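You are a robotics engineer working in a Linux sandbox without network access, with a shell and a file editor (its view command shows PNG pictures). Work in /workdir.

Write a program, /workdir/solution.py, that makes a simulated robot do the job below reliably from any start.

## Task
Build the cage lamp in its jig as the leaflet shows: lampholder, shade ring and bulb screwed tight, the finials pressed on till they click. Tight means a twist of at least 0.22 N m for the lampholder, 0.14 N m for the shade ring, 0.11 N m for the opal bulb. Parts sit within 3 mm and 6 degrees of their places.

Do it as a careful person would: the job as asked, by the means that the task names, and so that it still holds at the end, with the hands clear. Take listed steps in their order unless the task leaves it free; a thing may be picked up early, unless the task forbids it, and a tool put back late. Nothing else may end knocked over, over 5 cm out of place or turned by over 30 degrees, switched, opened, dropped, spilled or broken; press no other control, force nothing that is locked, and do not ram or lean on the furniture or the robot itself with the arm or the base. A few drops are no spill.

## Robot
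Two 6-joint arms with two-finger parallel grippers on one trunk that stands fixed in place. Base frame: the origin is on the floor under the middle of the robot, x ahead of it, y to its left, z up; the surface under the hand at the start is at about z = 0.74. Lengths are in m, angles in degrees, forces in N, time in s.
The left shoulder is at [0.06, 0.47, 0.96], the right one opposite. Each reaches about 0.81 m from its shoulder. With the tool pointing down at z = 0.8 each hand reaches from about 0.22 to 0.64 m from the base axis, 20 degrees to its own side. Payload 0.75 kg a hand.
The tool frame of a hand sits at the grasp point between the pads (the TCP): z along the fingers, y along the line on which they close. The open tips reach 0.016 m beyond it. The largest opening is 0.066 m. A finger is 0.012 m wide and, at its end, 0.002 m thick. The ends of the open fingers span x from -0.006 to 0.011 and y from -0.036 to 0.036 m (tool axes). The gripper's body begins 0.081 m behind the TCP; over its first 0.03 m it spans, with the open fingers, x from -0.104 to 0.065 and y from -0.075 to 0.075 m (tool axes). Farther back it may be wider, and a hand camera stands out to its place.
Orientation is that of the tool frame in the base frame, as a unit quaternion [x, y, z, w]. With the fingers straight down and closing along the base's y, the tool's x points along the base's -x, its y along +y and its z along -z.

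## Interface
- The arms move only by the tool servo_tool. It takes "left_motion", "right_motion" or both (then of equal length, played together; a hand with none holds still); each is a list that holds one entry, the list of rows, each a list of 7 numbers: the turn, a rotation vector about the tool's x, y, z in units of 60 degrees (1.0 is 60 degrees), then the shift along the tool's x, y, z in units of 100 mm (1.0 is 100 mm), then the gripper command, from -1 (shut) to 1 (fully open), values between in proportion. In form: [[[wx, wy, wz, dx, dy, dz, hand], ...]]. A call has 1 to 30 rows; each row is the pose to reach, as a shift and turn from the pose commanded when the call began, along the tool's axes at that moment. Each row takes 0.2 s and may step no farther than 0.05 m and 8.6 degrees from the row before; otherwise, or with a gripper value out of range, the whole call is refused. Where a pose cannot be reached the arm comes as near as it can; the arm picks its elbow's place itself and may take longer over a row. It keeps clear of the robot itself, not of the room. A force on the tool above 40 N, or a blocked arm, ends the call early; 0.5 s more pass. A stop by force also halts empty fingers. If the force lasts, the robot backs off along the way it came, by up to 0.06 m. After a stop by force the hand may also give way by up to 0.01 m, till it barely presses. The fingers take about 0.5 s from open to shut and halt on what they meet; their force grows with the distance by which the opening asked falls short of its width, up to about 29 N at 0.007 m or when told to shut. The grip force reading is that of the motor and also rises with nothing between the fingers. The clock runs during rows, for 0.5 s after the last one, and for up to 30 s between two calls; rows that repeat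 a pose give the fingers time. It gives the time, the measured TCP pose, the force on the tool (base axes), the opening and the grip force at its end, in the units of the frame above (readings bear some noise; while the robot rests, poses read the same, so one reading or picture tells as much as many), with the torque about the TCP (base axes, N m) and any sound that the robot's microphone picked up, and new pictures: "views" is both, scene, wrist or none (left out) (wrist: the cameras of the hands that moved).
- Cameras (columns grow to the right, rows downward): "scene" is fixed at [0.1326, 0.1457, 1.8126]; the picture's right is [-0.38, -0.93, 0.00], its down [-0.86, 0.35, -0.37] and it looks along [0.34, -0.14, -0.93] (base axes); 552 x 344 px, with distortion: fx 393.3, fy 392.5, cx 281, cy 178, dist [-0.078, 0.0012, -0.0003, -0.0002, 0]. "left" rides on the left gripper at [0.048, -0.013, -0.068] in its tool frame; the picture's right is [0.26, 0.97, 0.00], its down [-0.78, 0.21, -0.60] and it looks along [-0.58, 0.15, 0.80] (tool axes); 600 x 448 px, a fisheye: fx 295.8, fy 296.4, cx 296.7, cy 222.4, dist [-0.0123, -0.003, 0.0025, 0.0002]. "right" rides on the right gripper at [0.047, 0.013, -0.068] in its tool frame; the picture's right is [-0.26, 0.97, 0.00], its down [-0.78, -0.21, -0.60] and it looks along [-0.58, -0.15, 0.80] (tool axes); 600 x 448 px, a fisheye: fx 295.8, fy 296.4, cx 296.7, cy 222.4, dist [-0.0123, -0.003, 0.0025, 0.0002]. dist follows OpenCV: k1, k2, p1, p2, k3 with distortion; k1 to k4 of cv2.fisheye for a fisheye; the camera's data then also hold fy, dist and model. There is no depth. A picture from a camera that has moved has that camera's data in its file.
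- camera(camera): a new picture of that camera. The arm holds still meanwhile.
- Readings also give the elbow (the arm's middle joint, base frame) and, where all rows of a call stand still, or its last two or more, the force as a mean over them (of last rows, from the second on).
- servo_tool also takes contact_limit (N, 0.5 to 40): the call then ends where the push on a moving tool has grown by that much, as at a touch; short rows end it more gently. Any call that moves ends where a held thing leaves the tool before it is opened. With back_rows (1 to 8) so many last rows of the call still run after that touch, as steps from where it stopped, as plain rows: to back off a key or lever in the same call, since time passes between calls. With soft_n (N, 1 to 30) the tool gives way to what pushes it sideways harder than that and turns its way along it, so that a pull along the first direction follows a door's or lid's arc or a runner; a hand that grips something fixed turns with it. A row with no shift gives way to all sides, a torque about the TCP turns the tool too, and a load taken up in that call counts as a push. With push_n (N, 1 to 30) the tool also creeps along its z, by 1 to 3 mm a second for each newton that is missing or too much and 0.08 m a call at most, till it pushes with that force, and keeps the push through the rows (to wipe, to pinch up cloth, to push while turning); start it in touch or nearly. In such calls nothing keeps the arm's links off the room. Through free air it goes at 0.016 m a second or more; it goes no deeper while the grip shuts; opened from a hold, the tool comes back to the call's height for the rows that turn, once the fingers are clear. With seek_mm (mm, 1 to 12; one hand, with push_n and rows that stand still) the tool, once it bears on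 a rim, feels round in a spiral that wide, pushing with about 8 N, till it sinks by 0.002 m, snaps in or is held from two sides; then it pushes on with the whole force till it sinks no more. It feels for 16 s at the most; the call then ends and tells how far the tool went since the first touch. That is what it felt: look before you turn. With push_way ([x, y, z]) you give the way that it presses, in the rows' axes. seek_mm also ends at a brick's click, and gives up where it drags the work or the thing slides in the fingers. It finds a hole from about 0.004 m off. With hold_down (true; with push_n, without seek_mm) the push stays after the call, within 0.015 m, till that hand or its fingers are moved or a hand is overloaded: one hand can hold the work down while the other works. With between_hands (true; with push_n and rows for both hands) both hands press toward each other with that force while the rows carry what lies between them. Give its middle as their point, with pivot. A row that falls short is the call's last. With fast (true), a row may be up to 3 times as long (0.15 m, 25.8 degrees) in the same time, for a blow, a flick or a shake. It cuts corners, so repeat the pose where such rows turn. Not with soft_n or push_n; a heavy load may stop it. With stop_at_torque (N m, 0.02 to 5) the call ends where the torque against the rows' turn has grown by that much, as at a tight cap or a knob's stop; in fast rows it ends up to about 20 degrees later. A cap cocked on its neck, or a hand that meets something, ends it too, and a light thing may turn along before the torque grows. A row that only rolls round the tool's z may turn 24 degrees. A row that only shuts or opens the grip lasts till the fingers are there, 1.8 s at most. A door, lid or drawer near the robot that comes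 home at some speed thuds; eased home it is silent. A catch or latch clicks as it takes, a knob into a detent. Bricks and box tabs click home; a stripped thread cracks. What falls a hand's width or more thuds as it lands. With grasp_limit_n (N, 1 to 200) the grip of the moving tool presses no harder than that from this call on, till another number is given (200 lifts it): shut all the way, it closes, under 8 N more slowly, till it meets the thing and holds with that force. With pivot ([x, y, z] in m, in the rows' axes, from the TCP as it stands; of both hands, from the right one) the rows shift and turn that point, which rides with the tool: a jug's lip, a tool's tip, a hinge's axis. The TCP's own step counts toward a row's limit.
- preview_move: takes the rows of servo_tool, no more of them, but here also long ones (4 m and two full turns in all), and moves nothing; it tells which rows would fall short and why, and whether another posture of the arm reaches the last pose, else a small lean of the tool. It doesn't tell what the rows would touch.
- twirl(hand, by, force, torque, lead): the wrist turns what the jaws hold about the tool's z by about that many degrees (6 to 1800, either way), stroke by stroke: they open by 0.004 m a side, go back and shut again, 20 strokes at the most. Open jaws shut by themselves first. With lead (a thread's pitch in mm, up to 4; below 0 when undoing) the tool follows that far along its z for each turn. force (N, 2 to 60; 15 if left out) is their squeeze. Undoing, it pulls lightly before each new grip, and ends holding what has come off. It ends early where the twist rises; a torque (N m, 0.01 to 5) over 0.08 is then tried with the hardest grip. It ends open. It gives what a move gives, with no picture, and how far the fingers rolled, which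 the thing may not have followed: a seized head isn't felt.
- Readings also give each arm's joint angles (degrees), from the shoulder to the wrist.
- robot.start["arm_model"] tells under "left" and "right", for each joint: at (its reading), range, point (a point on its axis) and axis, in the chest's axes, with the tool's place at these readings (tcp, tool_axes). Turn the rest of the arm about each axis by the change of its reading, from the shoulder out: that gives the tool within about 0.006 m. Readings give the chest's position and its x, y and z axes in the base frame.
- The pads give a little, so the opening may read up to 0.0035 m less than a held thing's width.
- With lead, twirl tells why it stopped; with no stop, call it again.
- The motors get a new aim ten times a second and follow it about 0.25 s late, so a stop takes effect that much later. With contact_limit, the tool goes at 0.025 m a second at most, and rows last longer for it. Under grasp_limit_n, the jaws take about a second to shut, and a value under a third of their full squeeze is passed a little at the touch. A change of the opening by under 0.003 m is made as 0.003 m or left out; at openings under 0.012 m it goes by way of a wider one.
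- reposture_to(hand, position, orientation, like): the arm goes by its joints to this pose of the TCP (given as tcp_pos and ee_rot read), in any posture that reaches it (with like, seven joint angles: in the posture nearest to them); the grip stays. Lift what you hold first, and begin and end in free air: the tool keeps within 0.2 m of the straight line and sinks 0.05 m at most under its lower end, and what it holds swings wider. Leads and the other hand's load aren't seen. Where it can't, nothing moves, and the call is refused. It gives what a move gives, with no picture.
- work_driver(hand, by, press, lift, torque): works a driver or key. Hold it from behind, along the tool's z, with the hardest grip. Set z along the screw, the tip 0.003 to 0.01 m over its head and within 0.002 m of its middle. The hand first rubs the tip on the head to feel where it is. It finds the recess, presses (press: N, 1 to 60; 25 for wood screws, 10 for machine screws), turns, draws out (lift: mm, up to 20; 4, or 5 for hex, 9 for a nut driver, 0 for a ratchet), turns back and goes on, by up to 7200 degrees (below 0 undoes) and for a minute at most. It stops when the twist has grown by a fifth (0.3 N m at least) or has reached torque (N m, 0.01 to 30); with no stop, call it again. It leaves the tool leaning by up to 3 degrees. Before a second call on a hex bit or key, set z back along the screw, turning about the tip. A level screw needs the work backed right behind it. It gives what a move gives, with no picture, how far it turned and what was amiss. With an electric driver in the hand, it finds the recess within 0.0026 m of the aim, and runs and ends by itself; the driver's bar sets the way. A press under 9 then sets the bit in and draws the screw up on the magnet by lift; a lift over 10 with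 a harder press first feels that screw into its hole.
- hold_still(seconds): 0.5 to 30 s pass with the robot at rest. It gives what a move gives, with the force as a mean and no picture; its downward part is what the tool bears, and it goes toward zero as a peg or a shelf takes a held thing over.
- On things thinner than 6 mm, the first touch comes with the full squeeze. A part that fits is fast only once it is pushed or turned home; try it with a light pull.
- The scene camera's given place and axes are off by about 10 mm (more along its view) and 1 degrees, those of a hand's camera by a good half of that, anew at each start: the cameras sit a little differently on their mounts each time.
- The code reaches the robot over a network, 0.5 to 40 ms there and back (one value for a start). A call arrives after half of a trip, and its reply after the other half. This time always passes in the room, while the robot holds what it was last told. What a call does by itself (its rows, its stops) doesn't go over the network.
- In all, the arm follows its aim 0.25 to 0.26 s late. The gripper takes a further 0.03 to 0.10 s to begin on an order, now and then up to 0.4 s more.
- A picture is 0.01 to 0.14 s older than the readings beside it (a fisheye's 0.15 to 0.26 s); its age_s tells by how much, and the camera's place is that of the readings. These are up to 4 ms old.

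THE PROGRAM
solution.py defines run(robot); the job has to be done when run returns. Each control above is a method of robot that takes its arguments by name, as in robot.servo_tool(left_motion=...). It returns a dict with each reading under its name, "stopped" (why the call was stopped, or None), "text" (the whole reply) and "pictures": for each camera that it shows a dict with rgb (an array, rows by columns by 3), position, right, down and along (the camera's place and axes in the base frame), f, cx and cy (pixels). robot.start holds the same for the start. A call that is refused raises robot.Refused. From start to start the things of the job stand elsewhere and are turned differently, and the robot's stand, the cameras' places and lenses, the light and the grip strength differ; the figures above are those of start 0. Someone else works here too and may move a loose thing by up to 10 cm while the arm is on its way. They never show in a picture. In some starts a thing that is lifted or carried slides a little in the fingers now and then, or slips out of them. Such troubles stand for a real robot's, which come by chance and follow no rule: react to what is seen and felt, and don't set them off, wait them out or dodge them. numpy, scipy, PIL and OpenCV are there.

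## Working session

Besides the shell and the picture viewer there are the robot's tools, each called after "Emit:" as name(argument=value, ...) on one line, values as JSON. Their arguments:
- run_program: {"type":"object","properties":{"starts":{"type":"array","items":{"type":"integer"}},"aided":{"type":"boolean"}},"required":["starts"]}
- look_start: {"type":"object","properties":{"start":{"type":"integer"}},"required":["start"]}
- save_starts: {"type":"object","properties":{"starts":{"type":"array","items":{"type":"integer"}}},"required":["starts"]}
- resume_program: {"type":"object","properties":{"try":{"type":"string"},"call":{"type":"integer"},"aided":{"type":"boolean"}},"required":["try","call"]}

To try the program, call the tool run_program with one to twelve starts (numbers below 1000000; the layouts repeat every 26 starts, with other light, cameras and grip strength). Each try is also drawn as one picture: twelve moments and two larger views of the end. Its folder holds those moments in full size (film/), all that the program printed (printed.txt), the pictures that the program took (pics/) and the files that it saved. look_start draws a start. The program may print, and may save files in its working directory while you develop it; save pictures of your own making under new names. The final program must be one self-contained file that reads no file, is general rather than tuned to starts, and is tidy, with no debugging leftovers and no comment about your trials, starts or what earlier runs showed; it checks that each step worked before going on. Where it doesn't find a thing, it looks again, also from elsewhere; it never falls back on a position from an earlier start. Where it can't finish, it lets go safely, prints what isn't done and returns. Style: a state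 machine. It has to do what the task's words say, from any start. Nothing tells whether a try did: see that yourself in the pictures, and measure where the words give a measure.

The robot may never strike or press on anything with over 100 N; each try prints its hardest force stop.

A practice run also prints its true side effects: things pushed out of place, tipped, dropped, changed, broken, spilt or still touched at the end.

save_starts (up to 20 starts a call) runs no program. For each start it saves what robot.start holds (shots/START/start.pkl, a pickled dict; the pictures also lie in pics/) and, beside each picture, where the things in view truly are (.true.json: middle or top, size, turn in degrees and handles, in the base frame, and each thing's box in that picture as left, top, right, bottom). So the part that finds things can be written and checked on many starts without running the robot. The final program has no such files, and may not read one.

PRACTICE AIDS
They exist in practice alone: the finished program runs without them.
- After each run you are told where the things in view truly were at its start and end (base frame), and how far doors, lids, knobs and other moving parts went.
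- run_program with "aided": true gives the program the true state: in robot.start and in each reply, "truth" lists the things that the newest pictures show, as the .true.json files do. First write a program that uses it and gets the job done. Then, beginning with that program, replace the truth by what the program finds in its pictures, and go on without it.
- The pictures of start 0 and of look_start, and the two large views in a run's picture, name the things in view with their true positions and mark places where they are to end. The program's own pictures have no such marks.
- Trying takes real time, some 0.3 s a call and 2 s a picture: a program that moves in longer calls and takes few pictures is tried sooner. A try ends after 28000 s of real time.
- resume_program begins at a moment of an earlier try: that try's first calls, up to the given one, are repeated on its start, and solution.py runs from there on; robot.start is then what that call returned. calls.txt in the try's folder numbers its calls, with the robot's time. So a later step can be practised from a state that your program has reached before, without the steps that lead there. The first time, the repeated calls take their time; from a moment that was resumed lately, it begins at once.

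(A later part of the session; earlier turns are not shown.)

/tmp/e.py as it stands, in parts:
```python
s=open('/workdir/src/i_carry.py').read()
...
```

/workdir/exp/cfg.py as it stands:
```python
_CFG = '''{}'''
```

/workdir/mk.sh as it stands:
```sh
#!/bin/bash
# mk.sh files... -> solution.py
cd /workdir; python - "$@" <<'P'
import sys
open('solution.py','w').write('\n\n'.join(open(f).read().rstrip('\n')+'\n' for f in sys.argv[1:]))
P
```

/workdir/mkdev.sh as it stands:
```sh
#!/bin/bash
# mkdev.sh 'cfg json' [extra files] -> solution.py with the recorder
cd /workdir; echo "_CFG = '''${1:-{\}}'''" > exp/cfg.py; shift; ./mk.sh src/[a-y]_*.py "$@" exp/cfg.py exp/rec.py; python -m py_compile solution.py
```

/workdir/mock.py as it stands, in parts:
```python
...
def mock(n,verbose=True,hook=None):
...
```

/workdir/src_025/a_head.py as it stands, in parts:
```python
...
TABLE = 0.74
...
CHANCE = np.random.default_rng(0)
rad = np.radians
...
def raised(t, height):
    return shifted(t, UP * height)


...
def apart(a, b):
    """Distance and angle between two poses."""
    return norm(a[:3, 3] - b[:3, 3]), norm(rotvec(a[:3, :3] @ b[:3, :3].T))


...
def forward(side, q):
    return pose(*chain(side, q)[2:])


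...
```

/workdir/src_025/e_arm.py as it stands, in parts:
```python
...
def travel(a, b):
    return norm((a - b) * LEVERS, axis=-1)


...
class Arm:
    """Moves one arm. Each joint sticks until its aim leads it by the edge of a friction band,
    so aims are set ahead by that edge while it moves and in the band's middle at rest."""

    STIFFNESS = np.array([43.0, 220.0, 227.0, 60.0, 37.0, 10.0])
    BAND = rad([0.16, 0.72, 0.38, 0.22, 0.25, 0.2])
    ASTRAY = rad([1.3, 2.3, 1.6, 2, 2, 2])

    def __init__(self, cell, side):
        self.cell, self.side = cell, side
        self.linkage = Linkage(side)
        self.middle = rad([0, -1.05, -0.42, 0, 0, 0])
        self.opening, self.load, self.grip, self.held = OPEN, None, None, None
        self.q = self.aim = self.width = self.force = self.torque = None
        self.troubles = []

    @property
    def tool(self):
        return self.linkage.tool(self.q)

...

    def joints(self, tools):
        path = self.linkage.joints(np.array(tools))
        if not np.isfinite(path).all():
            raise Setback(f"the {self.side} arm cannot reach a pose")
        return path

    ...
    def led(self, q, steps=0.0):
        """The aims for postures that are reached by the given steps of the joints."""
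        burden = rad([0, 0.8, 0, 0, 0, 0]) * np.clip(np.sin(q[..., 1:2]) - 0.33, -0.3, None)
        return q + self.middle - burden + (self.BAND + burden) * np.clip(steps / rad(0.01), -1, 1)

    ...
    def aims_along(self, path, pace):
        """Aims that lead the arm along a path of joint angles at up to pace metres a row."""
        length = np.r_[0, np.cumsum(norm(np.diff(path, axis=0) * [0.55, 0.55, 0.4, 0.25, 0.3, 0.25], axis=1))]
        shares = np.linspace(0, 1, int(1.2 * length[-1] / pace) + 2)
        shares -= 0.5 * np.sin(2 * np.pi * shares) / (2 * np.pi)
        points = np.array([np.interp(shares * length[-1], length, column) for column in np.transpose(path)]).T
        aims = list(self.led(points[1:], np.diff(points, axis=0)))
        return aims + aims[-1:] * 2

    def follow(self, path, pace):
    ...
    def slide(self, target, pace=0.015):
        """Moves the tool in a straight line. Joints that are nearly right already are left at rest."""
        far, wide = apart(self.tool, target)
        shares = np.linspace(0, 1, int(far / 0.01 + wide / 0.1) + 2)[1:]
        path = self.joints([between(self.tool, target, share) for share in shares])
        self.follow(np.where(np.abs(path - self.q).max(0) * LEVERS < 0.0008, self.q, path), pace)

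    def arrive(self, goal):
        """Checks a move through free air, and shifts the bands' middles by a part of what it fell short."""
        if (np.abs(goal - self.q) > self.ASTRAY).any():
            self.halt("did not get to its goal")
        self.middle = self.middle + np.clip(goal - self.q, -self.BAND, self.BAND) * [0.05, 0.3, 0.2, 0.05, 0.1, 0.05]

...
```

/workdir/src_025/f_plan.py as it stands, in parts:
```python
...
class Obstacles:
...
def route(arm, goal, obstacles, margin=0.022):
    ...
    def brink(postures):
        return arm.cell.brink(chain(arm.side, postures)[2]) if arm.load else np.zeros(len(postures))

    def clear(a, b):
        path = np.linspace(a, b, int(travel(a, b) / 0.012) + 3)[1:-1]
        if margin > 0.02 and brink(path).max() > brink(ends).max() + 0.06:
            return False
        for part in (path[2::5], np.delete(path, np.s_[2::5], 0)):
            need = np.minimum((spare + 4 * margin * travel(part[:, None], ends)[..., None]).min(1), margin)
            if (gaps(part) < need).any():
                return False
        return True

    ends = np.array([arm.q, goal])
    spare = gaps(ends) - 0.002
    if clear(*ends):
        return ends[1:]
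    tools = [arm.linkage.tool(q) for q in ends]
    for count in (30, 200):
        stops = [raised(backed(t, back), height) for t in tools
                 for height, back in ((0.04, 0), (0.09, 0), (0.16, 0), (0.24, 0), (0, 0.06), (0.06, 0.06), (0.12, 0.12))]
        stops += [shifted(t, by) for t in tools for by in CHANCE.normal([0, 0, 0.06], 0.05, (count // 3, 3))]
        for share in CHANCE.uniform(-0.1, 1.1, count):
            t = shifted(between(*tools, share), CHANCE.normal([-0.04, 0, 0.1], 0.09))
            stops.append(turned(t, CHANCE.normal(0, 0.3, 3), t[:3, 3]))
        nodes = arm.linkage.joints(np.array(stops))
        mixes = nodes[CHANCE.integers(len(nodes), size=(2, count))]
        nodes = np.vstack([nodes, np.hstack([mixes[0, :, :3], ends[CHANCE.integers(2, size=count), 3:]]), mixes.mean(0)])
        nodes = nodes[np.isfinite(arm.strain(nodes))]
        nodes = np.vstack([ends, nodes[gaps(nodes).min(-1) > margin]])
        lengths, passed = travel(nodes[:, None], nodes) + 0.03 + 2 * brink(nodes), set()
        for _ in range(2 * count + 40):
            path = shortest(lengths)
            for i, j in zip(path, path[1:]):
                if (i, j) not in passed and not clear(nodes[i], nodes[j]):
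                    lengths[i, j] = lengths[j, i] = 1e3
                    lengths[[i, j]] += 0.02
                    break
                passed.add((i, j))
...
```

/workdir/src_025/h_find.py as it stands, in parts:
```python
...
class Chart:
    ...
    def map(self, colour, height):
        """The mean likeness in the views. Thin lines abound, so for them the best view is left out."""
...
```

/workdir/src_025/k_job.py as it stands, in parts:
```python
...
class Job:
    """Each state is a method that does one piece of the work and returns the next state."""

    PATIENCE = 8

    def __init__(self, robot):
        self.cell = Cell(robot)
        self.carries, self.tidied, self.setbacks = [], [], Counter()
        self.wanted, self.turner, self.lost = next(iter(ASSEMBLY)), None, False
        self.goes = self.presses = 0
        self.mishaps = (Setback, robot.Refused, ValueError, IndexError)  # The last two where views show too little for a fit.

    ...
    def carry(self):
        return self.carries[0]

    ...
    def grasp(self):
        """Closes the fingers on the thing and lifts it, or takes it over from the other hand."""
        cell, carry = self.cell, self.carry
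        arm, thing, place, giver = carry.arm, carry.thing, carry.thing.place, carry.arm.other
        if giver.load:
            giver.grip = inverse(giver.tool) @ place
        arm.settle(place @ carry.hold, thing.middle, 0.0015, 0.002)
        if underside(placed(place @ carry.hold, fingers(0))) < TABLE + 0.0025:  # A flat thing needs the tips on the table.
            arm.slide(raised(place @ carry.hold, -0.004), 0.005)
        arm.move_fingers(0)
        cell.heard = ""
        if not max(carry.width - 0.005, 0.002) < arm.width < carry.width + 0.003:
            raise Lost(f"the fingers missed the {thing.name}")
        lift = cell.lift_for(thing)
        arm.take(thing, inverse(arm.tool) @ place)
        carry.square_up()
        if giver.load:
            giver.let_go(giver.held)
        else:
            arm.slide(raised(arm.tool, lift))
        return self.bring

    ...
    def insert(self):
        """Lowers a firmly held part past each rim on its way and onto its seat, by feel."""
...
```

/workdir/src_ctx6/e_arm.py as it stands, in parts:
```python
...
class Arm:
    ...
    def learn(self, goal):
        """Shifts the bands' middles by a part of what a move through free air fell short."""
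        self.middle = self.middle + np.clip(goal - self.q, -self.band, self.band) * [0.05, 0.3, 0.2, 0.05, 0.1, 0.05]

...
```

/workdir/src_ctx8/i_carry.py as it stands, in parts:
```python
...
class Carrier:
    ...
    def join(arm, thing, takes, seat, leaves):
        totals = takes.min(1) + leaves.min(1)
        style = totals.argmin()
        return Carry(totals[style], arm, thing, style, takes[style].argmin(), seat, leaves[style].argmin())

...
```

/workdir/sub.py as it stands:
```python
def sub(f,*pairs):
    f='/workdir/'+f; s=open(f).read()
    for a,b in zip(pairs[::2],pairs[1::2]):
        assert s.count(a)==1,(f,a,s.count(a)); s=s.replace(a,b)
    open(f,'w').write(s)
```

View /workdir/v/r132.png

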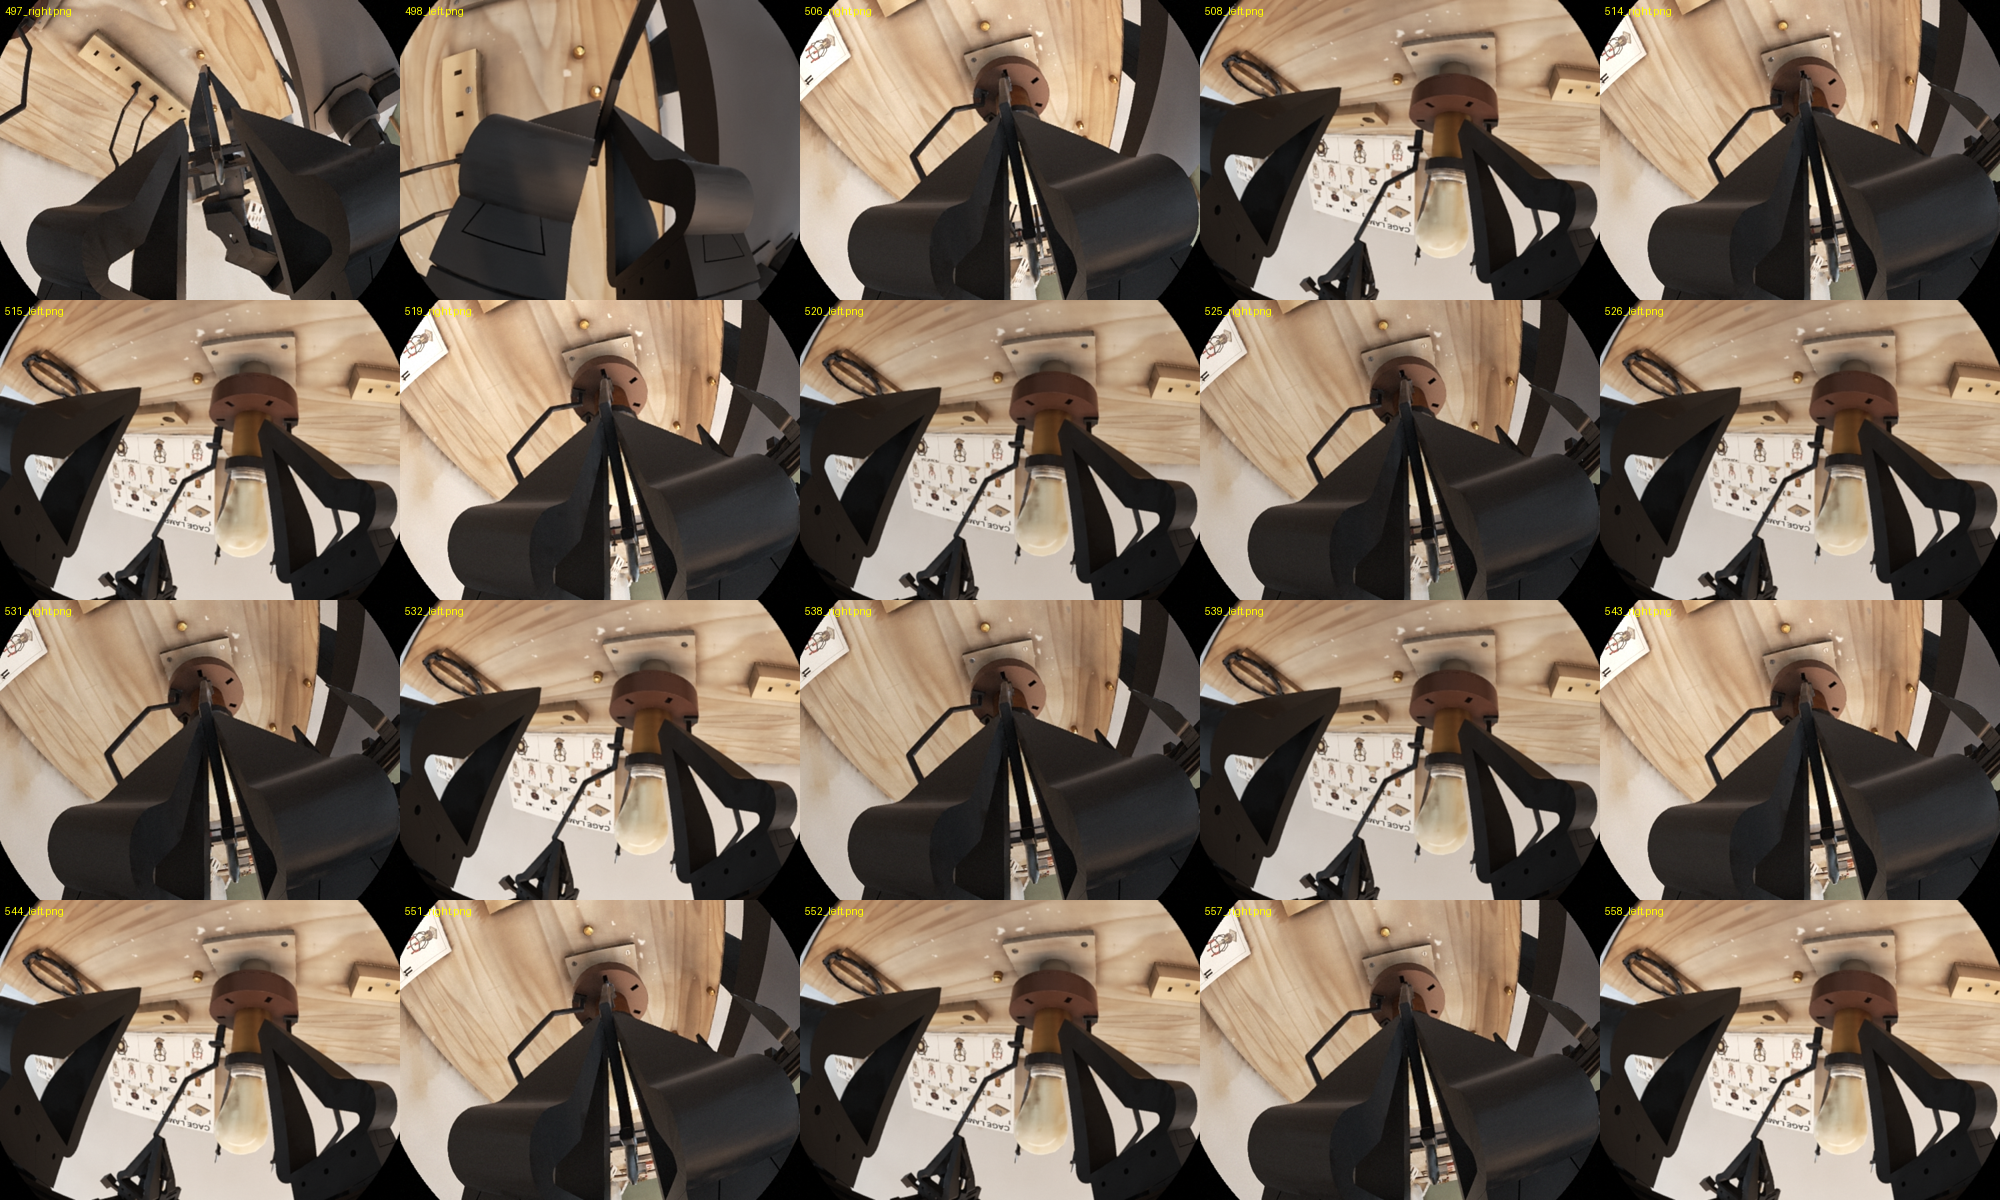

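```bash
cd /workdir; export OMP_NUM_THREADS=1; python - <<'E'
from sub import sub
sub('src/e_arm.py',
'''        aims = list(self.led(points[1:], np.diff(points, axis=0)))
        return aims + aims[-1:] * 2
''','''        aims = [aim for start, end in zip(points, points[1:]) for aim in self.stride(start, end)]
        return aims + aims[-1:] * 2

    def stride(self, start, end):
        """The aims for one step of the joints. Where a stretched arm draws the heavy hub in, the friction of
        shoulder and elbow together would read as an overload, so there the two take turns."""
        step = end - start
        if not (self.load and self.load.name == "hub" and start[2] < self.STRETCHED and step[1] < 0 < step[2]):
            return [self.led(end, step)]
        stairs = np.linspace(start, end, int(step[2] / rad(1.5)) + 2)
        bend = (stairs[1] - stairs[0]) * np.eye(6)[2]
        return [aim for q in stairs[1:] for aim in 2 * [self.led(q - bend, step * [1, 1, -1, 1, 1, 1])] + 2 * [self.led(q, bend)]]
''',
'''    ASTRAY = rad([1.3, 2.3, 1.6, 2, 2, 2])
''','''    ASTRAY = rad([1.3, 2.3, 1.6, 2, 2, 2])
    STRETCHED = rad(56)
''',
'''        if (np.abs(goal - self.q) > self.ASTRAY).any():
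''','''        far, wide = apart(self.tool, self.linkage.tool(goal))
        if (np.abs(goal - self.q) > self.ASTRAY).any() and (far > 0.01 or wide > rad(2)):
''')
sub('src/k_job.py','PATIENCE = 8','PATIENCE = 12')
E
cat > exp/t_str4.py <<'E'
import sys; sys.path.insert(0,'/workdir')
from dev import *
import glob
np.set_printoptions(precision=1,suppress=True,linewidth=200)
for f in sorted(glob.glob('/workdir/runs/%s_*/learn.pkl'%sys.argv[1])):
    h=open(f,'rb')
    try:
        while True:
            side,load,goal,q,mid,n=pickle.load(h)
            a=apart(forward(side,goal),forward(side,q))
            if (np.abs(q-goal)>Arm.ASTRAY).any(): print('astray',f.split('/')[-2],n,load,np.degrees(goal),np.degrees(q-goal),'%.1f mm %.1f deg'%(a[0]*1e3,np.degrees(a[1])))
    except EOFError: pass
E
python exp/t_str4.py '02[2-4]'; awk 'length>130 {print FILENAME": "FNR": "length}' src/[a-y]_*.py; cat > exp/t_hub.py <<'E'
import sys; sys.path.insert(0,'/workdir')
from mock import *
class Done(Exception): pass
last=[0]
def hook(job,name):
    r=job.cell.robot
    if job.carries and job.carry.thing.name=='hub': print(name,'%.0fs'%(r.t-last[0]),np.degrees(job.carry.arm.q).round(),end=' | ')
    last[0]=r.t
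    if name=='align' and job.carry.thing.name=='hub': raise Done
for n in (6,1):
    try: mock(n,False,hook)
    except Done: print()
E
python exp/t_hub.py; ./mkdev.sh '{"stop":["align","hub"]}'
```

```text
astray 022_start79 104  [ 74.1  49.6  57.2 -48.5  62.   91.1] [ 0.   1.  -1.6  0.6  0.9 -0.5] 3.1 mm 0.6 deg
astray 022_start79 533  [ 48.9  32.2  35.5   0.8 111.9 119.1] [ 0.1  0.8 -1.7 -0.1  0.8 -0. ] 2.2 mm 0.2 deg
astray 022_start79 664  [ 49.7  37.6  23.2  -1.6 120.  118.9] [ 0.   1.4 -1.7 -0.1  0.8 -0.1] 4.6 mm 0.5 deg
astray 022_start97 287  [ 49.4  35.3  28.3  -0.8 116.8 119.1] [-0.1  1.1 -1.7  0.1  0.8 -0.3] 2.1 mm 0.2 deg
astray 023_start105 724  [  48.    22.6  131.9 -101.5   29.   143.6] [ 0.  -0.5  0.   2.3 -0.9 -2. ] 3.1 mm 1.1 deg
astray 024_start120 474  [ 72.5  49.8  42.4 -25.7  77.   75.7] [-0.1  0.7 -1.9  0.7  1.5 -0.4] 1.6 mm 0.8 deg
choose 0s [ 33.  27.  98.  15.  38. -39.] | fetch 4s [ 34.  60.  53.  24.  16. -29.] | grasp 9s [ 34.  65.  46.  19.  18. -25.] | bring 33s [ 58.  38.  82. -64.  75. 115.] | align 6s [ 58.  38.  82. -64.  75. 115.] | 
choose 0s [43. 41. 72. -1. 42. -3.] | fetch 3s [ 33.  51.  57.   6.  41. -16.] | grasp 6s [ 34.  59.  44.   5.  46. -14.] | bring 5s [ 38.  41.  61.  20.  54. -48.] | align 5s [ 38.  41.  61.  20.  54. -48.] | 
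```

```bash
cd /workdir; export OMP_NUM_THREADS=1; python - <<'E'
from sub import sub
sub('src/e_arm.py',
'''        step = end - start
        if not (self.load and self.load.name == "hub" and start[2] < self.STRETCHED and step[1] < 0 < step[2]):
            return [self.led(end, step)]
        stairs = np.linspace(start, end, int(step[2] / rad(1.5)) + 2)
        bend = (stairs[1] - stairs[0]) * np.eye(6)[2]
        return [aim for q in stairs[1:] for aim in 2 * [self.led(q - bend, step * [1, 1, -1, 1, 1, 1])] + 2 * [self.led(q, bend)]]
''','''        step, elbow = end - start, np.eye(6)[2]
        if not (self.load and self.load.name == "hub" and start[2] < self.STRETCHED and step[1] < 0 <= step[2]):
            return [self.led(end, step)]
        stairs = np.linspace(start, end, int(step[2] / rad(1.5)) + 2)
        bend = (stairs[1] - stairs[0]) * elbow
        return [aim for q in stairs[1:] for aim in 2 * [self.led(q - bend, step - elbow)] + 2 * [self.led(q, bend)]]
''')
E
cat >> exp/t_hub.py <<'E'
p0=Arm.play
def play(s,aims,**k):
    if s.load and s.load.name=='hub': print('\n',len(aims),' '.join('%.1f/%.1f'%tuple(np.degrees(a[1:3])) for a in aims[:60]))
    return p0(s,aims,**k)
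Arm.play=play
try: mock(1,False,hook)
except Done: print()
E
sed -i 's/^for n in (6,1):/for n in ():/' exp/t_hub.py; python exp/t_hub.py
```

```text
choose 0s [43. 41. 72. -1. 42. -3.] | fetch 4s [ 33.  51.  57.   6.  41. -16.] | 
 6 58.6/44.0 57.1/43.7 56.4/43.4 56.4/43.4 56.4/43.4 57.5/43.8
grasp 6s [ 34.  59.  44.   5.  46. -14.] | 
 18 55.2/43.4 53.8/43.4 52.1/43.4 50.0/43.4 47.4/43.3 44.4/43.3 41.2/43.3 37.8/43.2 34.6/43.2 36.8/47.3 38.1/51.2 39.1/54.4 40.0/56.9 40.6/58.9 41.2/60.6 41.2/60.6 41.2/60.6 40.2/60.2
bring 4s [ 38.  41.  61.  20.  54. -48.] | align 3s [ 38.  41.  61.  20.  54. -48.] | 
```

```bash
cd /workdir; ./mkdev.sh '{"stop":["align","hub"]}'
```

```text
(no output)
```

Emit:
run_program(starts=[136,79], aided=true)

```text
start 136: the program ran to its end; ended at 320 s after 117 calls; force stops 5, the hardest at 40 N; side effects: cl hub is still touched; picture: runs/027_start136/film.png
truly, at the start (base frame, m): cord grip middle [0.575, -0.345, 0.793], turned -90.0 degrees; lamp collar middle [0.398, 0.053, 0.748], turned -169.0 degrees; slotted hub middle [0.67, -0.049, 0.76], turned 100.0 degrees; brass sleeve middle [0.369, -0.355, 0.765], turned 20.0 degrees; cage rib middle [0.523, 0.265, 0.847], turned 0.0 degrees; cage rib middle [0.523, 0.215, 0.847], turned 0.0 degrees; cage rib middle [0.523, 0.165, 0.847], turned 0.0 degrees; cage rib middle [0.523, 0.115, 0.847], turned 0.0 degrees; cage rib middle [0.523, 0.065, 0.847], turned 0.0 degrees; cage rib middle [0.523, 0.015, 0.847], turned 0.0 degrees; cage hoop middle [0.428, -0.501, 0.754], turned -89.0 degrees; lampholder middle [0.569, -0.398, 0.792], turned -97.0 degrees; shade ring middle [0.575, -0.475, 0.77], turned -90.0 degrees; opal bulb middle [0.544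, -0.264, 0.762], turned 157.0 degrees; brass finial middle [0.53, -0.058, 0.748], turned -125.0 degrees; brass finial middle [0.275, -0.13, 0.748], turned -150.0 degrees
truly, at the end (base frame, m): cord grip middle [0.47, -0.15, 0.801], turned -90.0 degrees; lamp collar middle [0.471, -0.15, 0.79], turned -169.0 degrees; slotted hub middle [0.467, -0.15, 0.877], turned 30.0 degrees; brass sleeve middle [0.369, -0.355, 0.765], turned 20.0 degrees; cage rib middle [0.523, 0.265, 0.847], turned 0.0 degrees; cage rib middle [0.523, 0.215, 0.847], turned 0.0 degrees; cage rib middle [0.523, 0.165, 0.847], turned 0.0 degrees; cage rib middle [0.523, 0.065, 0.847], turned 0.0 degrees; cage rib middle [0.523, 0.015, 0.847], turned 0.0 degrees; cage hoop middle [0.428, -0.501, 0.754], turned -89.0 degrees; lampholder middle [0.569, -0.398, 0.792], turned -97.0 degrees; opal bulb middle [0.544, -0.264, 0.762], turned 157.0 degrees; brass finial middle [0.322, -0.03, 0.748], turned -50.0 degrees; brass finial middle [0.275, -0.13, 0.748], turned -150.0 degrees; brass finial middle [0.33, -0.136, 0.748], turned 16.0 degrees; brass finial middle [0.505, 0.363, 0.748], turned 63.0 degrees
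grasp: the right arm stopped in row 23 (right hand): the force on the tool passed its limit at 40 N (the readings are from after the stop); the commanded pose is now the measured one
bring: the right arm stopped in row 20 (right hand): the force on the tool passed its limit at 40 N (the readings are from after the stop); the commanded pose is now the measured one
bring: the right arm stopped in row 5 (right hand): the force on the tool passed its limit at 40 N (the readings are from after the stop); the commanded pose is now the measured one
bring: the right arm stopped in row 11 (right hand): the force on the tool passed its limit at 40 N (the readings are from after the stop); the commanded pose is now the measured one
bring: the right arm stopped in row 6 (right hand): the force on the tool passed its limit at 40 N (the readings are from after the stop); the commanded pose is now the measured one
ended at call 117 time 320 fitted 2

start 79: the program ran to its end; ended at 271 s after 97 calls; force stops 2, the hardest at 40 N; side effects: cl hub is still touched; picture: runs/027_start79/film.png
truly, at the start (base frame, m): cord grip middle [0.625, -0.145, 0.793], turned -90.0 degrees; lamp collar middle [0.451, 0.327, 0.748], turned 3.0 degrees; slotted hub middle [0.627, 0.087, 0.76], turned -58.0 degrees; brass sleeve middle [0.423, 0.122, 0.765], turned -134.0 degrees; cage rib middle [0.573, 0.465, 0.847], turned 0.0 degrees; cage rib middle [0.573, 0.415, 0.847], turned 0.0 degrees; cage rib middle [0.573, 0.365, 0.847], turned 0.0 degrees; cage rib middle [0.573, 0.315, 0.847], turned 0.0 degrees; cage rib middle [0.573, 0.265, 0.847], turned 0.0 degrees; cage rib middle [0.573, 0.215, 0.847], turned 0.0 degrees; cage hoop middle [0.445, -0.301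, 0.754], turned -85.0 degrees; lampholder middle [0.624, -0.211, 0.792], turned -86.0 degrees; shade ring middle [0.623, -0.282, 0.77], turned -92.0 degrees; opal bulb middle [0.402, -0.081, 0.762], turned 94.0 degrees; brass finial middle [0.441, 0.383, 0.748], turned 29.0 degrees; brass finial middle [0.363, 0.2, 0.748], turned -131.0 degrees
truly, at the end (base frame, m): cord grip middle [0.52, 0.05, 0.801], turned -30.0 degrees; lamp collar middle [0.521, 0.05, 0.79], turned 31.0 degrees; slotted hub middle [0.517, 0.054, 0.877], turned -30.0 degrees; brass sleeve middle [0.423, 0.122, 0.765], turned -134.0 degrees; cage rib middle [0.573, 0.465, 0.847], turned 0.0 degrees; cage rib middle [0.573, 0.415, 0.847], turned 0.0 degrees; cage rib middle [0.573, 0.365, 0.847], turned 0.0 degrees; cage rib middle [0.573, 0.315, 0.847], turned 0.0 degrees; cage rib middle [0.573, 0.265, 0.847], turned 0.0 degrees; cage rib middle [0.573, 0.215, 0.847], turned 0.0 degrees; cage hoop middle [0.445, -0.301, 0.754], turned -85.0 degrees; lampholder middle [0.624, -0.211, 0.792], turned -86.0 degrees; shade ring middle [0.623, -0.282, 0.77], turned -92.0 degrees; opal bulb middle [0.402, -0.081, 0.762], turned 94.0 degrees; brass finial middle [0.441, 0.383, 0.748], turned 29.0 degrees; brass finial middle [0.363, 0.2, 0.748], turned -131.0 degrees
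bring: the left arm stopped in row 8 (left hand): the force on the tool passed its limit at 40 N (the readings are from after the stop); the commanded pose is now the measured one
bring: the left arm stopped in row 13 (left hand): the force on the tool passed its limit at 40 N (the readings are from after the stop); the commanded pose is now the measured one
ended at call 97 time 271 fitted 2
```

```bash
cd /workdir; for r in runs/027_*; do echo == $r; n=$(grep -n "PLAN hub" $r/log.txt | head -1 | cut -d: -f1); sed -n "$n,\$p" $r/log.txt | sed -E 's/ T\[[^]]*\]//; s/ wall.*//' | cut -c1-150 | head -60; done; python exp/t_str4.py 027
```

```text
== runs/027_start136
  PLAN hub right cost 5.8 lean 60>59
FETCH hub (call 95, 247s, cpu 56)
  98 256.2s servo r23  hold[-33.3 1.7 -33.8][-0.1 0.2 -0.5] w46.9 F[6 2 -4] g0  
  99 camera right
  FIT 0099_12_hub 1 hub 0.77/190 d[-0.3 3.8 0.0][0.0 0.0 1.1] drift [-0.1 1.0 4.2]
GRASP hub (call 98, 256s, cpu 56)
  100 259.4s servo r13  hold[2.6 -1.9 -0.2][0.2 0.5 0.3] w46.9 F[-2 -1 -0] g0  
  101 260.7s servo r4  hold[1.1 -0.3 -0.1][0.0 0.1 -0.0] w46.9 F[-0 0 -2] g0  
  102 261.7s servo r1 grasp_limit_n=200  hold[1.1 -0.5 -0.2][-0.1 0.2 -0.1] w29.6 F[0 1 1] g34  
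  103 266.8s servo r27  seat[190.0 102.3 -54.5][0.2 3.0 70.8] w29.6 F[-7 -3 1] g32 stopped in row 23 (right hand): the force on the tool passed its li
  104 267.6s repos r  seat[189.9 102.4 -54.5][0.3 3.0 71.0] w29.6 F[1 1 0] g33  stops so far: 1, the hardest at 40 N
  SETBACK the right arm stopped in row 23 (right hand): the force on the tool passed its limit at 40 N (the readings are from after the stop); the com
RECOVER hub (call 104, 268s, cpu 56)
REPLAN hub (call 104, 268s, cpu 56)
BRING hub (call 104, 268s, cpu 57)
  105 274.0s servo l26   w65.9 F[0 -0 -1] g0   stops so far: 1, the hardest at 40 N
  106 279.3s servo r26  seat[177.4 95.5 -52.9][-0.2 7.2 71.0] w29.6 F[-8 -4 2] g33 stopped in row 20 (right hand): the force on the tool passed its li
  107 280.1s repos r  seat[177.3 95.5 -52.9][-0.2 7.2 71.0] w29.6 F[1 2 -2] g33  stops so far: 2, the hardest at 40 N
  SETBACK the right arm stopped in row 20 (right hand): the force on the tool passed its limit at 40 N (the readings are from after the stop); the com
RECOVER hub (call 107, 280s, cpu 58)
REPLAN hub (call 107, 280s, cpu 58)
BRING hub (call 107, 280s, cpu 58)
  108 283.1s servo r28  seat[169.9 93.3 -50.8][-0.2 10.8 71.8] w29.6 F[4 2 -1] g33 stopped in row 5 (right hand): the force on the tool passed its lim
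  109 283.9s repos r  seat[169.0 93.5 -51.8][-0.3 11.0 71.8] w29.6 F[-2 -0 -2] g33  stops so far: 3, the hardest at 40 N
  SETBACK the right arm stopped in row 5 (right hand): the force on the tool passed its limit at 40 N (the readings are from after the stop); the comm
RECOVER hub (call 109, 284s, cpu 59)
REPLAN hub (call 109, 284s, cpu 59)
BRING hub (call 109, 284s, cpu 61)
  110 292.6s servo r28  seat[292.6 197.8 61.2][-10.9 2.3 -99.2] w29.6 F[13 8 -6] g33   stops so far: 3, the hardest at 40 N
  111 295.3s servo r27  seat[282.2 203.3 73.3][-9.8 4.3 -93.1] w29.6 F[-9 -5 -0] g32 stopped in row 11 (right hand): the force on the tool passed its 
  112 296.1s repos r  seat[281.9 203.0 72.8][-9.9 4.3 -93.0] w29.6 F[0 1 -3] g33  stops so far: 4, the hardest at 40 N
  SETBACK the right arm stopped in row 11 (right hand): the force on the tool passed its limit at 40 N (the readings are from after the stop); the com
RECOVER hub (call 112, 296s, cpu 62)
REPLAN hub (call 112, 296s, cpu 62)
BRING hub (call 112, 296s, cpu 62)
  113 299.4s servo r24  seat[146.7 84.0 16.6][5.3 15.0 86.0] w29.6 F[-6 -4 -0] g33 stopped in row 6 (right hand): the force on the tool passed its lim
  114 300.1s repos r  seat[145.9 84.2 14.9][5.1 15.1 86.2] w29.6 F[8 4 -3] g33  stops so far: 5, the hardest at 40 N
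  SETBACK the right arm stopped in row 6 (right hand): the force on the tool passed its limit at 40 N (the readings are from after the stop); the comm
RECOVER hub (call 114, 300s, cpu 64)
REPLAN hub (call 114, 300s, cpu 64)
BRING hub (call 114, 300s, cpu 64)
  115 307.7s servo r27  seat[136.5 80.7 30.9][2.2 18.5 78.6] w29.6 F[11 7 -4] g33   stops so far: 5, the hardest at 40 N
  116 313.6s servo r27  seat[127.4 88.8 115.4][-0.8 12.2 64.0] w29.6 F[16 13 -3] g33   stops so far: 5, the hardest at 40 N
  117 319.6s servo r27  seat[-3.1 0.0 60.6][0.1 0.7 -0.0] w29.6 F[-0 -1 -4] g33   stops so far: 5, the hardest at 40 N
ALIGN hub (call 117, 320s, cpu 65)
== runs/027_start79
  PLAN hub left cost 2.1 lean 30>30
FETCH hub (call 80, 228s, cpu 65)
  83 231.3s servo l13  hold[2.6 -0.7 -46.0][0.1 0.4 -0.2] w46.9 F[9 -5 -2] g0  
  84 camera left
  FIT 0084_9_hub 1 hub 0.83/239 d[-0.3 0.3 0.0][0.0 0.0 -0.2] drift [-0.1 0.1 0.3]
GRASP hub (call 83, 231s, cpu 65)
  85 234.7s servo l14  hold[1.9 -1.6 0.8][0.1 0.5 0.1] w46.9 F[-4 3 -2] g0  
  86 236.0s servo l4  hold[-2.5 0.9 -2.7][-0.2 -0.3 -0.2] w46.9 F[7 -5 -0] g0  
  87 237.3s servo l4  hold[0.7 0.5 -0.1][-0.2 0.3 -0.1] w46.9 F[-6 4 -2] g0  
  88 238.2s servo l1 grasp_limit_n=200  hold[0.5 0.0 -0.1][-0.3 0.3 -0.1] w30.6 F[4 -3 0] g33  
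  89 240.0s servo l6  seat[105.8 38.9 -26.5][0.7 -0.0 31.9] w30.6 F[8 -6 -3] g33  
BRING hub (call 89, 240s, cpu 66)
  90 242.2s servo l21  seat[95.2 33.0 -28.2][1.3 0.4 31.1] w30.6 F[-6 4 -1] g33 stopped in row 8 (left hand): the force on the tool passed its limit a
  91 242.9s repos l  seat[94.3 33.9 -28.7][1.6 0.5 31.0] w30.6 F[-4 2 -3] g33  stops so far: 1, the hardest at 40 N
  SETBACK the left arm stopped in row 8 (left hand): the force on the tool passed its limit at 40 N (the readings are from after the stop); the comman
RECOVER hub (call 91, 243s, cpu 66)
REPLAN hub (call 91, 243s, cpu 66)
BRING hub (call 91, 243s, cpu 66)
  92 246.4s servo l22  seat[80.0 21.2 -15.0][1.4 0.3 23.8] w30.6 F[-6 5 -2] g33 stopped in row 13 (left hand): the force on the tool passed its limit 
  93 247.1s repos l  seat[78.9 21.8 -18.0][1.6 0.3 24.0] w30.6 F[8 -5 -2] g34  stops so far: 2, the hardest at 40 N
  SETBACK the left arm stopped in row 13 (left hand): the force on the tool passed its limit at 40 N (the readings are from after the stop); the comma
RECOVER hub (call 93, 247s, cpu 66)
REPLAN hub (call 93, 247s, cpu 66)
BRING hub (call 93, 247s, cpu 66)
  94 252.5s servo r23   w66.0 F[-2 0 -1] g0   stops so far: 2, the hardest at 40 N
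  95 258.9s servo l28  seat[78.8 -9.3 93.7][-2.2 -5.0 -26.1] w30.6 F[5 -4 -2] g33   stops so far: 2, the hardest at 40 N
  96 265.0s servo l28  seat[30.8 -6.0 90.2][-0.5 0.1 -12.3] w30.6 F[10 -9 -1] g33   stops so far: 2, the hardest at 40 N
  97 271.0s servo l27  seat[-3.4 3.1 60.4][0.2 0.8 0.1] w30.6 F[-1 2 -4] g33   stops so far: 2, the hardest at 40 N
ALIGN hub (call 97, 271s, cpu 66)
```

```bash
cd /workdir; export OMP_NUM_THREADS=1; cp src_025/e_arm.py src/e_arm.py; python - <<'E'
from sub import sub
sub('src/e_arm.py',
'''    ASTRAY = rad([1.3, 2.3, 1.6, 2, 2, 2])
''','''    ASTRAY = rad([1.3, 2.3, 1.6, 2, 2, 2])
    STRETCHED = rad(54)
''',
'''        if (np.abs(goal - self.q) > self.ASTRAY).any():
''','''        far, wide = apart(self.tool, self.linkage.tool(goal))
        if (np.abs(goal - self.q) > self.ASTRAY).any() and (far > 0.01 or wide > rad(2)):
''',
'''    def joints(self, tools):
''','''    def burdened(self, q):
        """Whether postures hold the heavy hub so far out that the friction of a rising shoulder and
        of a bending elbow together would read as an overload."""
        return (q[..., 2] < self.STRETCHED) & bool(self.load and self.load.name == "hub")

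    def folds(self):
        """Postures by way of which the burdened arm first rises and then bends."""
        bend = np.degrees(self.STRETCHED - self.q[2]) + 8
        return [self.q + rad([0, sink - rise, elbow, 0, 0, 0]) for rise in range(10, 31, 5)
                for sink, elbow in ((0, -0.3), (1, bend)) if self.burdened(self.q)]

    def joints(self, tools):
''',
'''    def arrive(self, goal):
''','''    def lift(self, height):
        target = raised(self.tool, height)
        if not self.burdened(self.q):
            return self.slide(target)
        top = self.joints(target)
        top[2] = min(top[2], self.q[2] - rad(0.15))
        self.follow([top], 0.015)

    def arrive(self, goal):
''')
sub('src/k_job.py','arm.slide(raised(arm.tool, lift))','arm.lift(lift)')
sub('src/f_plan.py',
'''    def clear(a, b):
''','''    def overload(a, b):
        return arm.burdened(a) & (b[..., 1] < a[..., 1]) & (b[..., 2] > a[..., 2])

    def clear(a, b):
''',
'if clear(*ends):','if clear(*ends) and not overload(*ends):',
'''        nodes = np.vstack([nodes, np.hstack([mixes[0, :, :3], ends[CHANCE.integers(2, size=count), 3:]]), mixes.mean(0)])
''','''        nodes = np.vstack([nodes, np.hstack([mixes[0, :, :3], ends[CHANCE.integers(2, size=count), 3:]]), mixes.mean(0),
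                           *arm.folds()])
''',
'''travel(nodes[:, None], nodes) + 0.03 + 2 * brink(nodes), set()''','''travel(nodes[:, None], nodes) + 0.03 + 2 * brink(nodes) + overload(nodes[:, None], nodes), set()''')
E
awk 'length>130 {print FILENAME": "FNR": "length}' src/[a-y]_*.py; cat > exp/t_hub.py <<'E'
import sys; sys.path.insert(0,'/workdir')
from mock import *
class Done(Exception): pass
def hook(job,name):
    if name=='align' and job.carry.thing.name=='hub': raise Done
f0=Arm.follow
def follow(s,path,pace):
    if s.load and s.load.name=='hub':
        P=np.vstack([s.q,path])
        if pace>0.02 or len(P)==2: print(' '.join('%.0f/%.1f(z%.0f,t%.0f)'%(*np.degrees(q[1:3]),100*(s.linkage.tool(q)[2,3]-TABLE),np.degrees(np.arccos(min(1,(s.linkage.tool(q)@s.grip)[2,2])))) for q in P),end=' || ')
    return f0(s,path,pace)
Arm.follow=follow
for n in map(int,sys.argv[1:]):
    print(n,end=': ')
    try: mock(n,False,hook)
    except Done: print()
E
(python exp/t_hub.py 6 6 6 21 > /tmp/a.txt 2>&1 &  python exp/t_hub.py 1 1 1 32 > /tmp/b.txt 2>&1; wait); cat /tmp/a.txt /tmp/b.txt | cut -c1-260
```

```text
6: 69/43.8(z4,t0) 65/43.6(z10,t2) || 65/43.6(z10,t2) 40/43.3(z43,t27) 41/54.5(z23,t16) 34/69.3(z26,t0) 38/81.8(z17,t0) || 
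6: 69/43.8(z4,t0) 65/43.6(z10,t2) || 65/43.6(z10,t2) 45/43.3(z36,t22) 45/63.3(z19,t11) 34/79.7(z21,t0) 38/81.8(z17,t0) || 
6: 69/43.8(z4,t0) 65/43.6(z10,t2) || 65/43.6(z10,t2) 45/43.3(z36,t22) 46/56.5(z22,t2) 31/77.5(z24,t0) 38/81.8(z17,t0) || 
21: 66/47.9(z5,t0) 62/47.8(z9,t1) || 62/47.8(z9,t1) 46/45.1(z28,t14) 50/55.3(z17,t0) || 
1: 62/44.9(z5,t0) 59/44.2(z8,t0) || 59/44.2(z8,t0) 39/43.9(z32,t20) 41/60.6(z17,t0) || 
1: 62/44.9(z5,t0) 59/44.2(z8,t0) || 59/44.2(z8,t0) 39/43.9(z32,t20) 41/60.6(z17,t0) || 
1: 62/44.9(z5,t0) 59/44.2(z8,t0) || 59/44.2(z8,t0) 39/43.9(z32,t20) 41/60.6(z17,t0) || 
32: Traceback (most recent call last):
  File "/workdir/exp/t_hub.py", line 15, in <module>
    try: mock(n,False,hook)
         ~~~~^^^^^^^^^^^^^^
  File "/workdir/mock.py", line 48, in mock
    c.things=[Thing(a,b) for a,b in pickle.load(open('/workdir/shots/%d/found.pkl'%n,'rb'))]; c.floor=TABLE
                                                ~~~~^^^^^^^^^^^^^^^^^^^^^^^^^^^^^^^^^^^^^^
FileNotFoundError: [Errno 2] No such file or directory: '/workdir/shots/32/found.pkl'
```

```bash
cd /workdir; ./mkdev.sh '{"stop":["insert","hub"]}'
```

```text
(no output)
```

Emit:
run_program(starts=[136,79], aided=true)

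```text
start 136: the program ran to its end; ended at 335 s after 138 calls; force stops 14, the hardest at 40 N; side effects: none; picture: runs/028_start136/film.png
truly, at the start (base frame, m): cord grip middle [0.575, -0.345, 0.793], turned -90.0 degrees; lamp collar middle [0.398, 0.053, 0.748], turned -169.0 degrees; slotted hub middle [0.67, -0.049, 0.76], turned 100.0 degrees; brass sleeve middle [0.369, -0.355, 0.765], turned 20.0 degrees; cage rib middle [0.523, 0.265, 0.847], turned 0.0 degrees; cage rib middle [0.523, 0.215, 0.847], turned 0.0 degrees; cage rib middle [0.523, 0.165, 0.847], turned 0.0 degrees; cage rib middle [0.523, 0.115, 0.847], turned 0.0 degrees; cage rib middle [0.523, 0.065, 0.847], turned 0.0 degrees; cage rib middle [0.523, 0.015, 0.847], turned 0.0 degrees; cage hoop middle [0.428, -0.501, 0.754], turned -89.0 degrees; lampholder middle [0.569, -0.398, 0.792], turned -97.0 degrees; shade ring middle [0.575, -0.475, 0.77], turned -90.0 degrees; opal bulb middle [0.544, -0.264, 0.762], turned 157.0 degrees; brass finial middle [0.53, -0.058, 0.748], turned -125.0 degrees; brass finial middle [0.275, -0.13, 0.748], turned -150.0 degrees
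truly, at the end (base frame, m): cord grip middle [0.47, -0.15, 0.801], turned -90.0 degrees; lamp collar middle [0.471, -0.15, 0.79], turned -168.0 degrees; slotted hub middle [0.343, -0.249, 0.76], turned -151.0 degrees; brass sleeve middle [0.369, -0.355, 0.765], turned 20.0 degrees; cage rib middle [0.523, 0.265, 0.847], turned 0.0 degrees; cage rib middle [0.523, 0.215, 0.847], turned 0.0 degrees; cage rib middle [0.523, 0.165, 0.847], turned 0.0 degrees; cage rib middle [0.523, 0.065, 0.847], turned 0.0 degrees; cage rib middle [0.523, 0.015, 0.847], turned 0.0 degrees; cage hoop middle [0.428, -0.501, 0.754], turned -89.0 degrees; lampholder middle [0.569, -0.398, 0.792], turned -97.0 degrees; shade ring middle [0.575, -0.475, 0.77], turned -90.0 degrees; opal bulb middle [0.544, -0.264, 0.762], turned 157.0 degrees; brass finial middle [0.32, -0.031, 0.748], turned -49.0 degrees; brass finial middle [0.275, -0.13, 0.748], turned -150.0 degrees; brass finial middle [0.3, 0.03, 0.748], turned 173.0 degrees
the right arm stopped in row 4 (right hand): the force on the tool passed its limit at 40 N (the readings are from after the stop); the commanded pose is now the measured one
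bring: the right arm stopped in row 3 (right hand): the force on the tool passed its limit at 40 N (the readings are from after the stop); the commanded pose is now the measured one
bring: the right arm stopped in row 3 (right hand): the force on the tool passed its limit at 40 N (the readings are from after the stop); the commanded pose is now the measured one
bring: the right arm stopped in row 5 (right hand): the force on the tool passed its limit at 40 N (the readings are from after the stop); the commanded pose is now the measured one
bring: the right arm stopped in row 4 (right hand): the force on the tool passed its limit at 40 N (the readings are from after the stop); the commanded pose is now the measured one
bring: the right arm stopped in row 3 (right hand): the force on the tool passed its limit at 40 N (the readings are from after the stop); the commanded pose is now the measured one
bring: the right arm stopped in row 3 (right hand): the force on the tool passed its limit at 40 N (the readings are from after the stop); the commanded pose is now the measured one
bring: the right arm stopped in row 4 (right hand): the force on the tool passed its limit at 40 N (the readings are from after the stop); the commanded pose is now the measured one
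bring: the right arm stopped in row 3 (right hand): the force on the tool passed its limit at 40 N (the readings are from after the stop); the commanded pose is now the measured one
bring: the right arm stopped in row 3 (right hand): the force on the tool passed its limit at 40 N (the readings are from after the stop); the commanded pose is now the measured one
bring: the right arm stopped in row 4 (right hand): the force on the tool passed its limit at 40 N (the readings are from after the stop); the commanded pose is now the measured one
bring: the right arm stopped in row 3 (right hand): the force on the tool passed its limit at 40 N (the readings are from after the stop); the commanded pose is now the measured one
bring: the right arm stopped in row 4 (right hand): the force on the tool passed its limit at 40 N (the readings are from after the stop); the commanded pose is now the measured one
Not fitted: 1 x hub, 1 x lampholder, 1 x sleeve, 1 x shade ring, 1 x bulb, 6 x rib, 1 x hoop, 6 x finial
ended at call 138 time 335 fitted 2

start 79: the program ran to its end; ended at 264 s after 105 calls; force stops 8, the hardest at 40 N; side effects: cl hub is still touched; picture: runs/028_start79/film.png
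truly, at the start (base frame, m): cord grip middle [0.625, -0.145, 0.793], turned -90.0 degrees; lamp collar middle [0.451, 0.327, 0.748], turned 3.0 degrees; slotted hub middle [0.627, 0.087, 0.76], turned -58.0 degrees; brass sleeve middle [0.423, 0.122, 0.765], turned -134.0 degrees; cage rib middle [0.573, 0.465, 0.847], turned 0.0 degrees; cage rib middle [0.573, 0.415, 0.847], turned 0.0 degrees; cage rib middle [0.573, 0.365, 0.847], turned 0.0 degrees; cage rib middle [0.573, 0.315, 0.847], turned 0.0 degrees; cage rib middle [0.573, 0.265, 0.847], turned 0.0 degrees; cage rib middle [0.573, 0.215, 0.847], turned 0.0 degrees; cage hoop middle [0.445, -0.301, 0.754], turned -85.0 degrees; lampholder middle [0.624, -0.211, 0.792], turned -86.0 degrees; shade ring middle [0.623, -0.282, 0.77], turned -92.0 degrees; opal bulb middle [0.402, -0.081, 0.762], turned 94.0 degrees; brass finial middle [0.441, 0.383, 0.748], turned 29.0 degrees; brass finial middle [0.363, 0.2, 0.748], turned -131.0 degrees
truly, at the end (base frame, m): cord grip middle [0.52, 0.05, 0.801], turned -30.0 degrees; lamp collar middle [0.521, 0.049, 0.79], turned 32.0 degrees; slotted hub middle [0.52, 0.05, 0.878], turned -31.0 degrees; brass sleeve middle [0.423, 0.122, 0.765], turned -134.0 degrees; cage rib middle [0.573, 0.465, 0.847], turned 0.0 degrees; cage rib middle [0.573, 0.415, 0.847], turned 0.0 degrees; cage rib middle [0.573, 0.365, 0.847], turned 0.0 degrees; cage rib middle [0.573, 0.315, 0.847], turned 0.0 degrees; cage rib middle [0.573, 0.265, 0.847], turned 0.0 degrees; cage rib middle [0.573, 0.215, 0.847], turned 0.0 degrees; cage hoop middle [0.445, -0.301, 0.754], turned -85.0 degrees; lampholder middle [0.624, -0.211, 0.792], turned -86.0 degrees; shade ring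 middle [0.623, -0.282, 0.77], turned -92.0 degrees; opal bulb middle [0.402, -0.081, 0.762], turned 94.0 degrees; brass finial middle [0.441, 0.383, 0.748], turned 29.0 degrees; brass finial middle [0.363, 0.2, 0.748], turned -131.0 degrees
bring: the left arm stopped in row 4 (left hand): the force on the tool passed its limit at 40 N (the readings are from after the stop); the commanded pose is now the measured one
bring: the left arm stopped in row 3 (left hand): the force on the tool passed its limit at 40 N (the readings are from after the stop); the commanded pose is now the measured one
bring: the left arm stopped in row 4 (left hand): the force on the tool passed its limit at 40 N (the readings are from after the stop); the commanded pose is now the measured one
replan: there is no room to put the hub down
bring: the left arm stopped in row 3 (left hand): the force on the tool passed its limit at 40 N (the readings are from after the stop); the commanded pose is now the measured one
bring: the left arm stopped in row 5 (left hand): the force on the tool passed its limit at 40 N (the readings are from after the stop); the commanded pose is now the measured one
replan: there is no room to put the hub down
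bring: the left arm stopped in row 3 (left hand): the force on the tool passed its limit at 40 N (the readings are from after the stop); the commanded pose is now the measured one
bring: the left arm stopped in row 3 (left hand): the force on the tool passed its limit at 40 N (the readings are from after the stop); the commanded pose is now the measured one
replan: there is no room to put the hub down
bring: the left arm stopped in row 5 (left hand): the force on the tool passed its limit at 40 N (the readings are from after the stop); the commanded pose is now the measured one
ended at call 105 time 264 fitted 2
```

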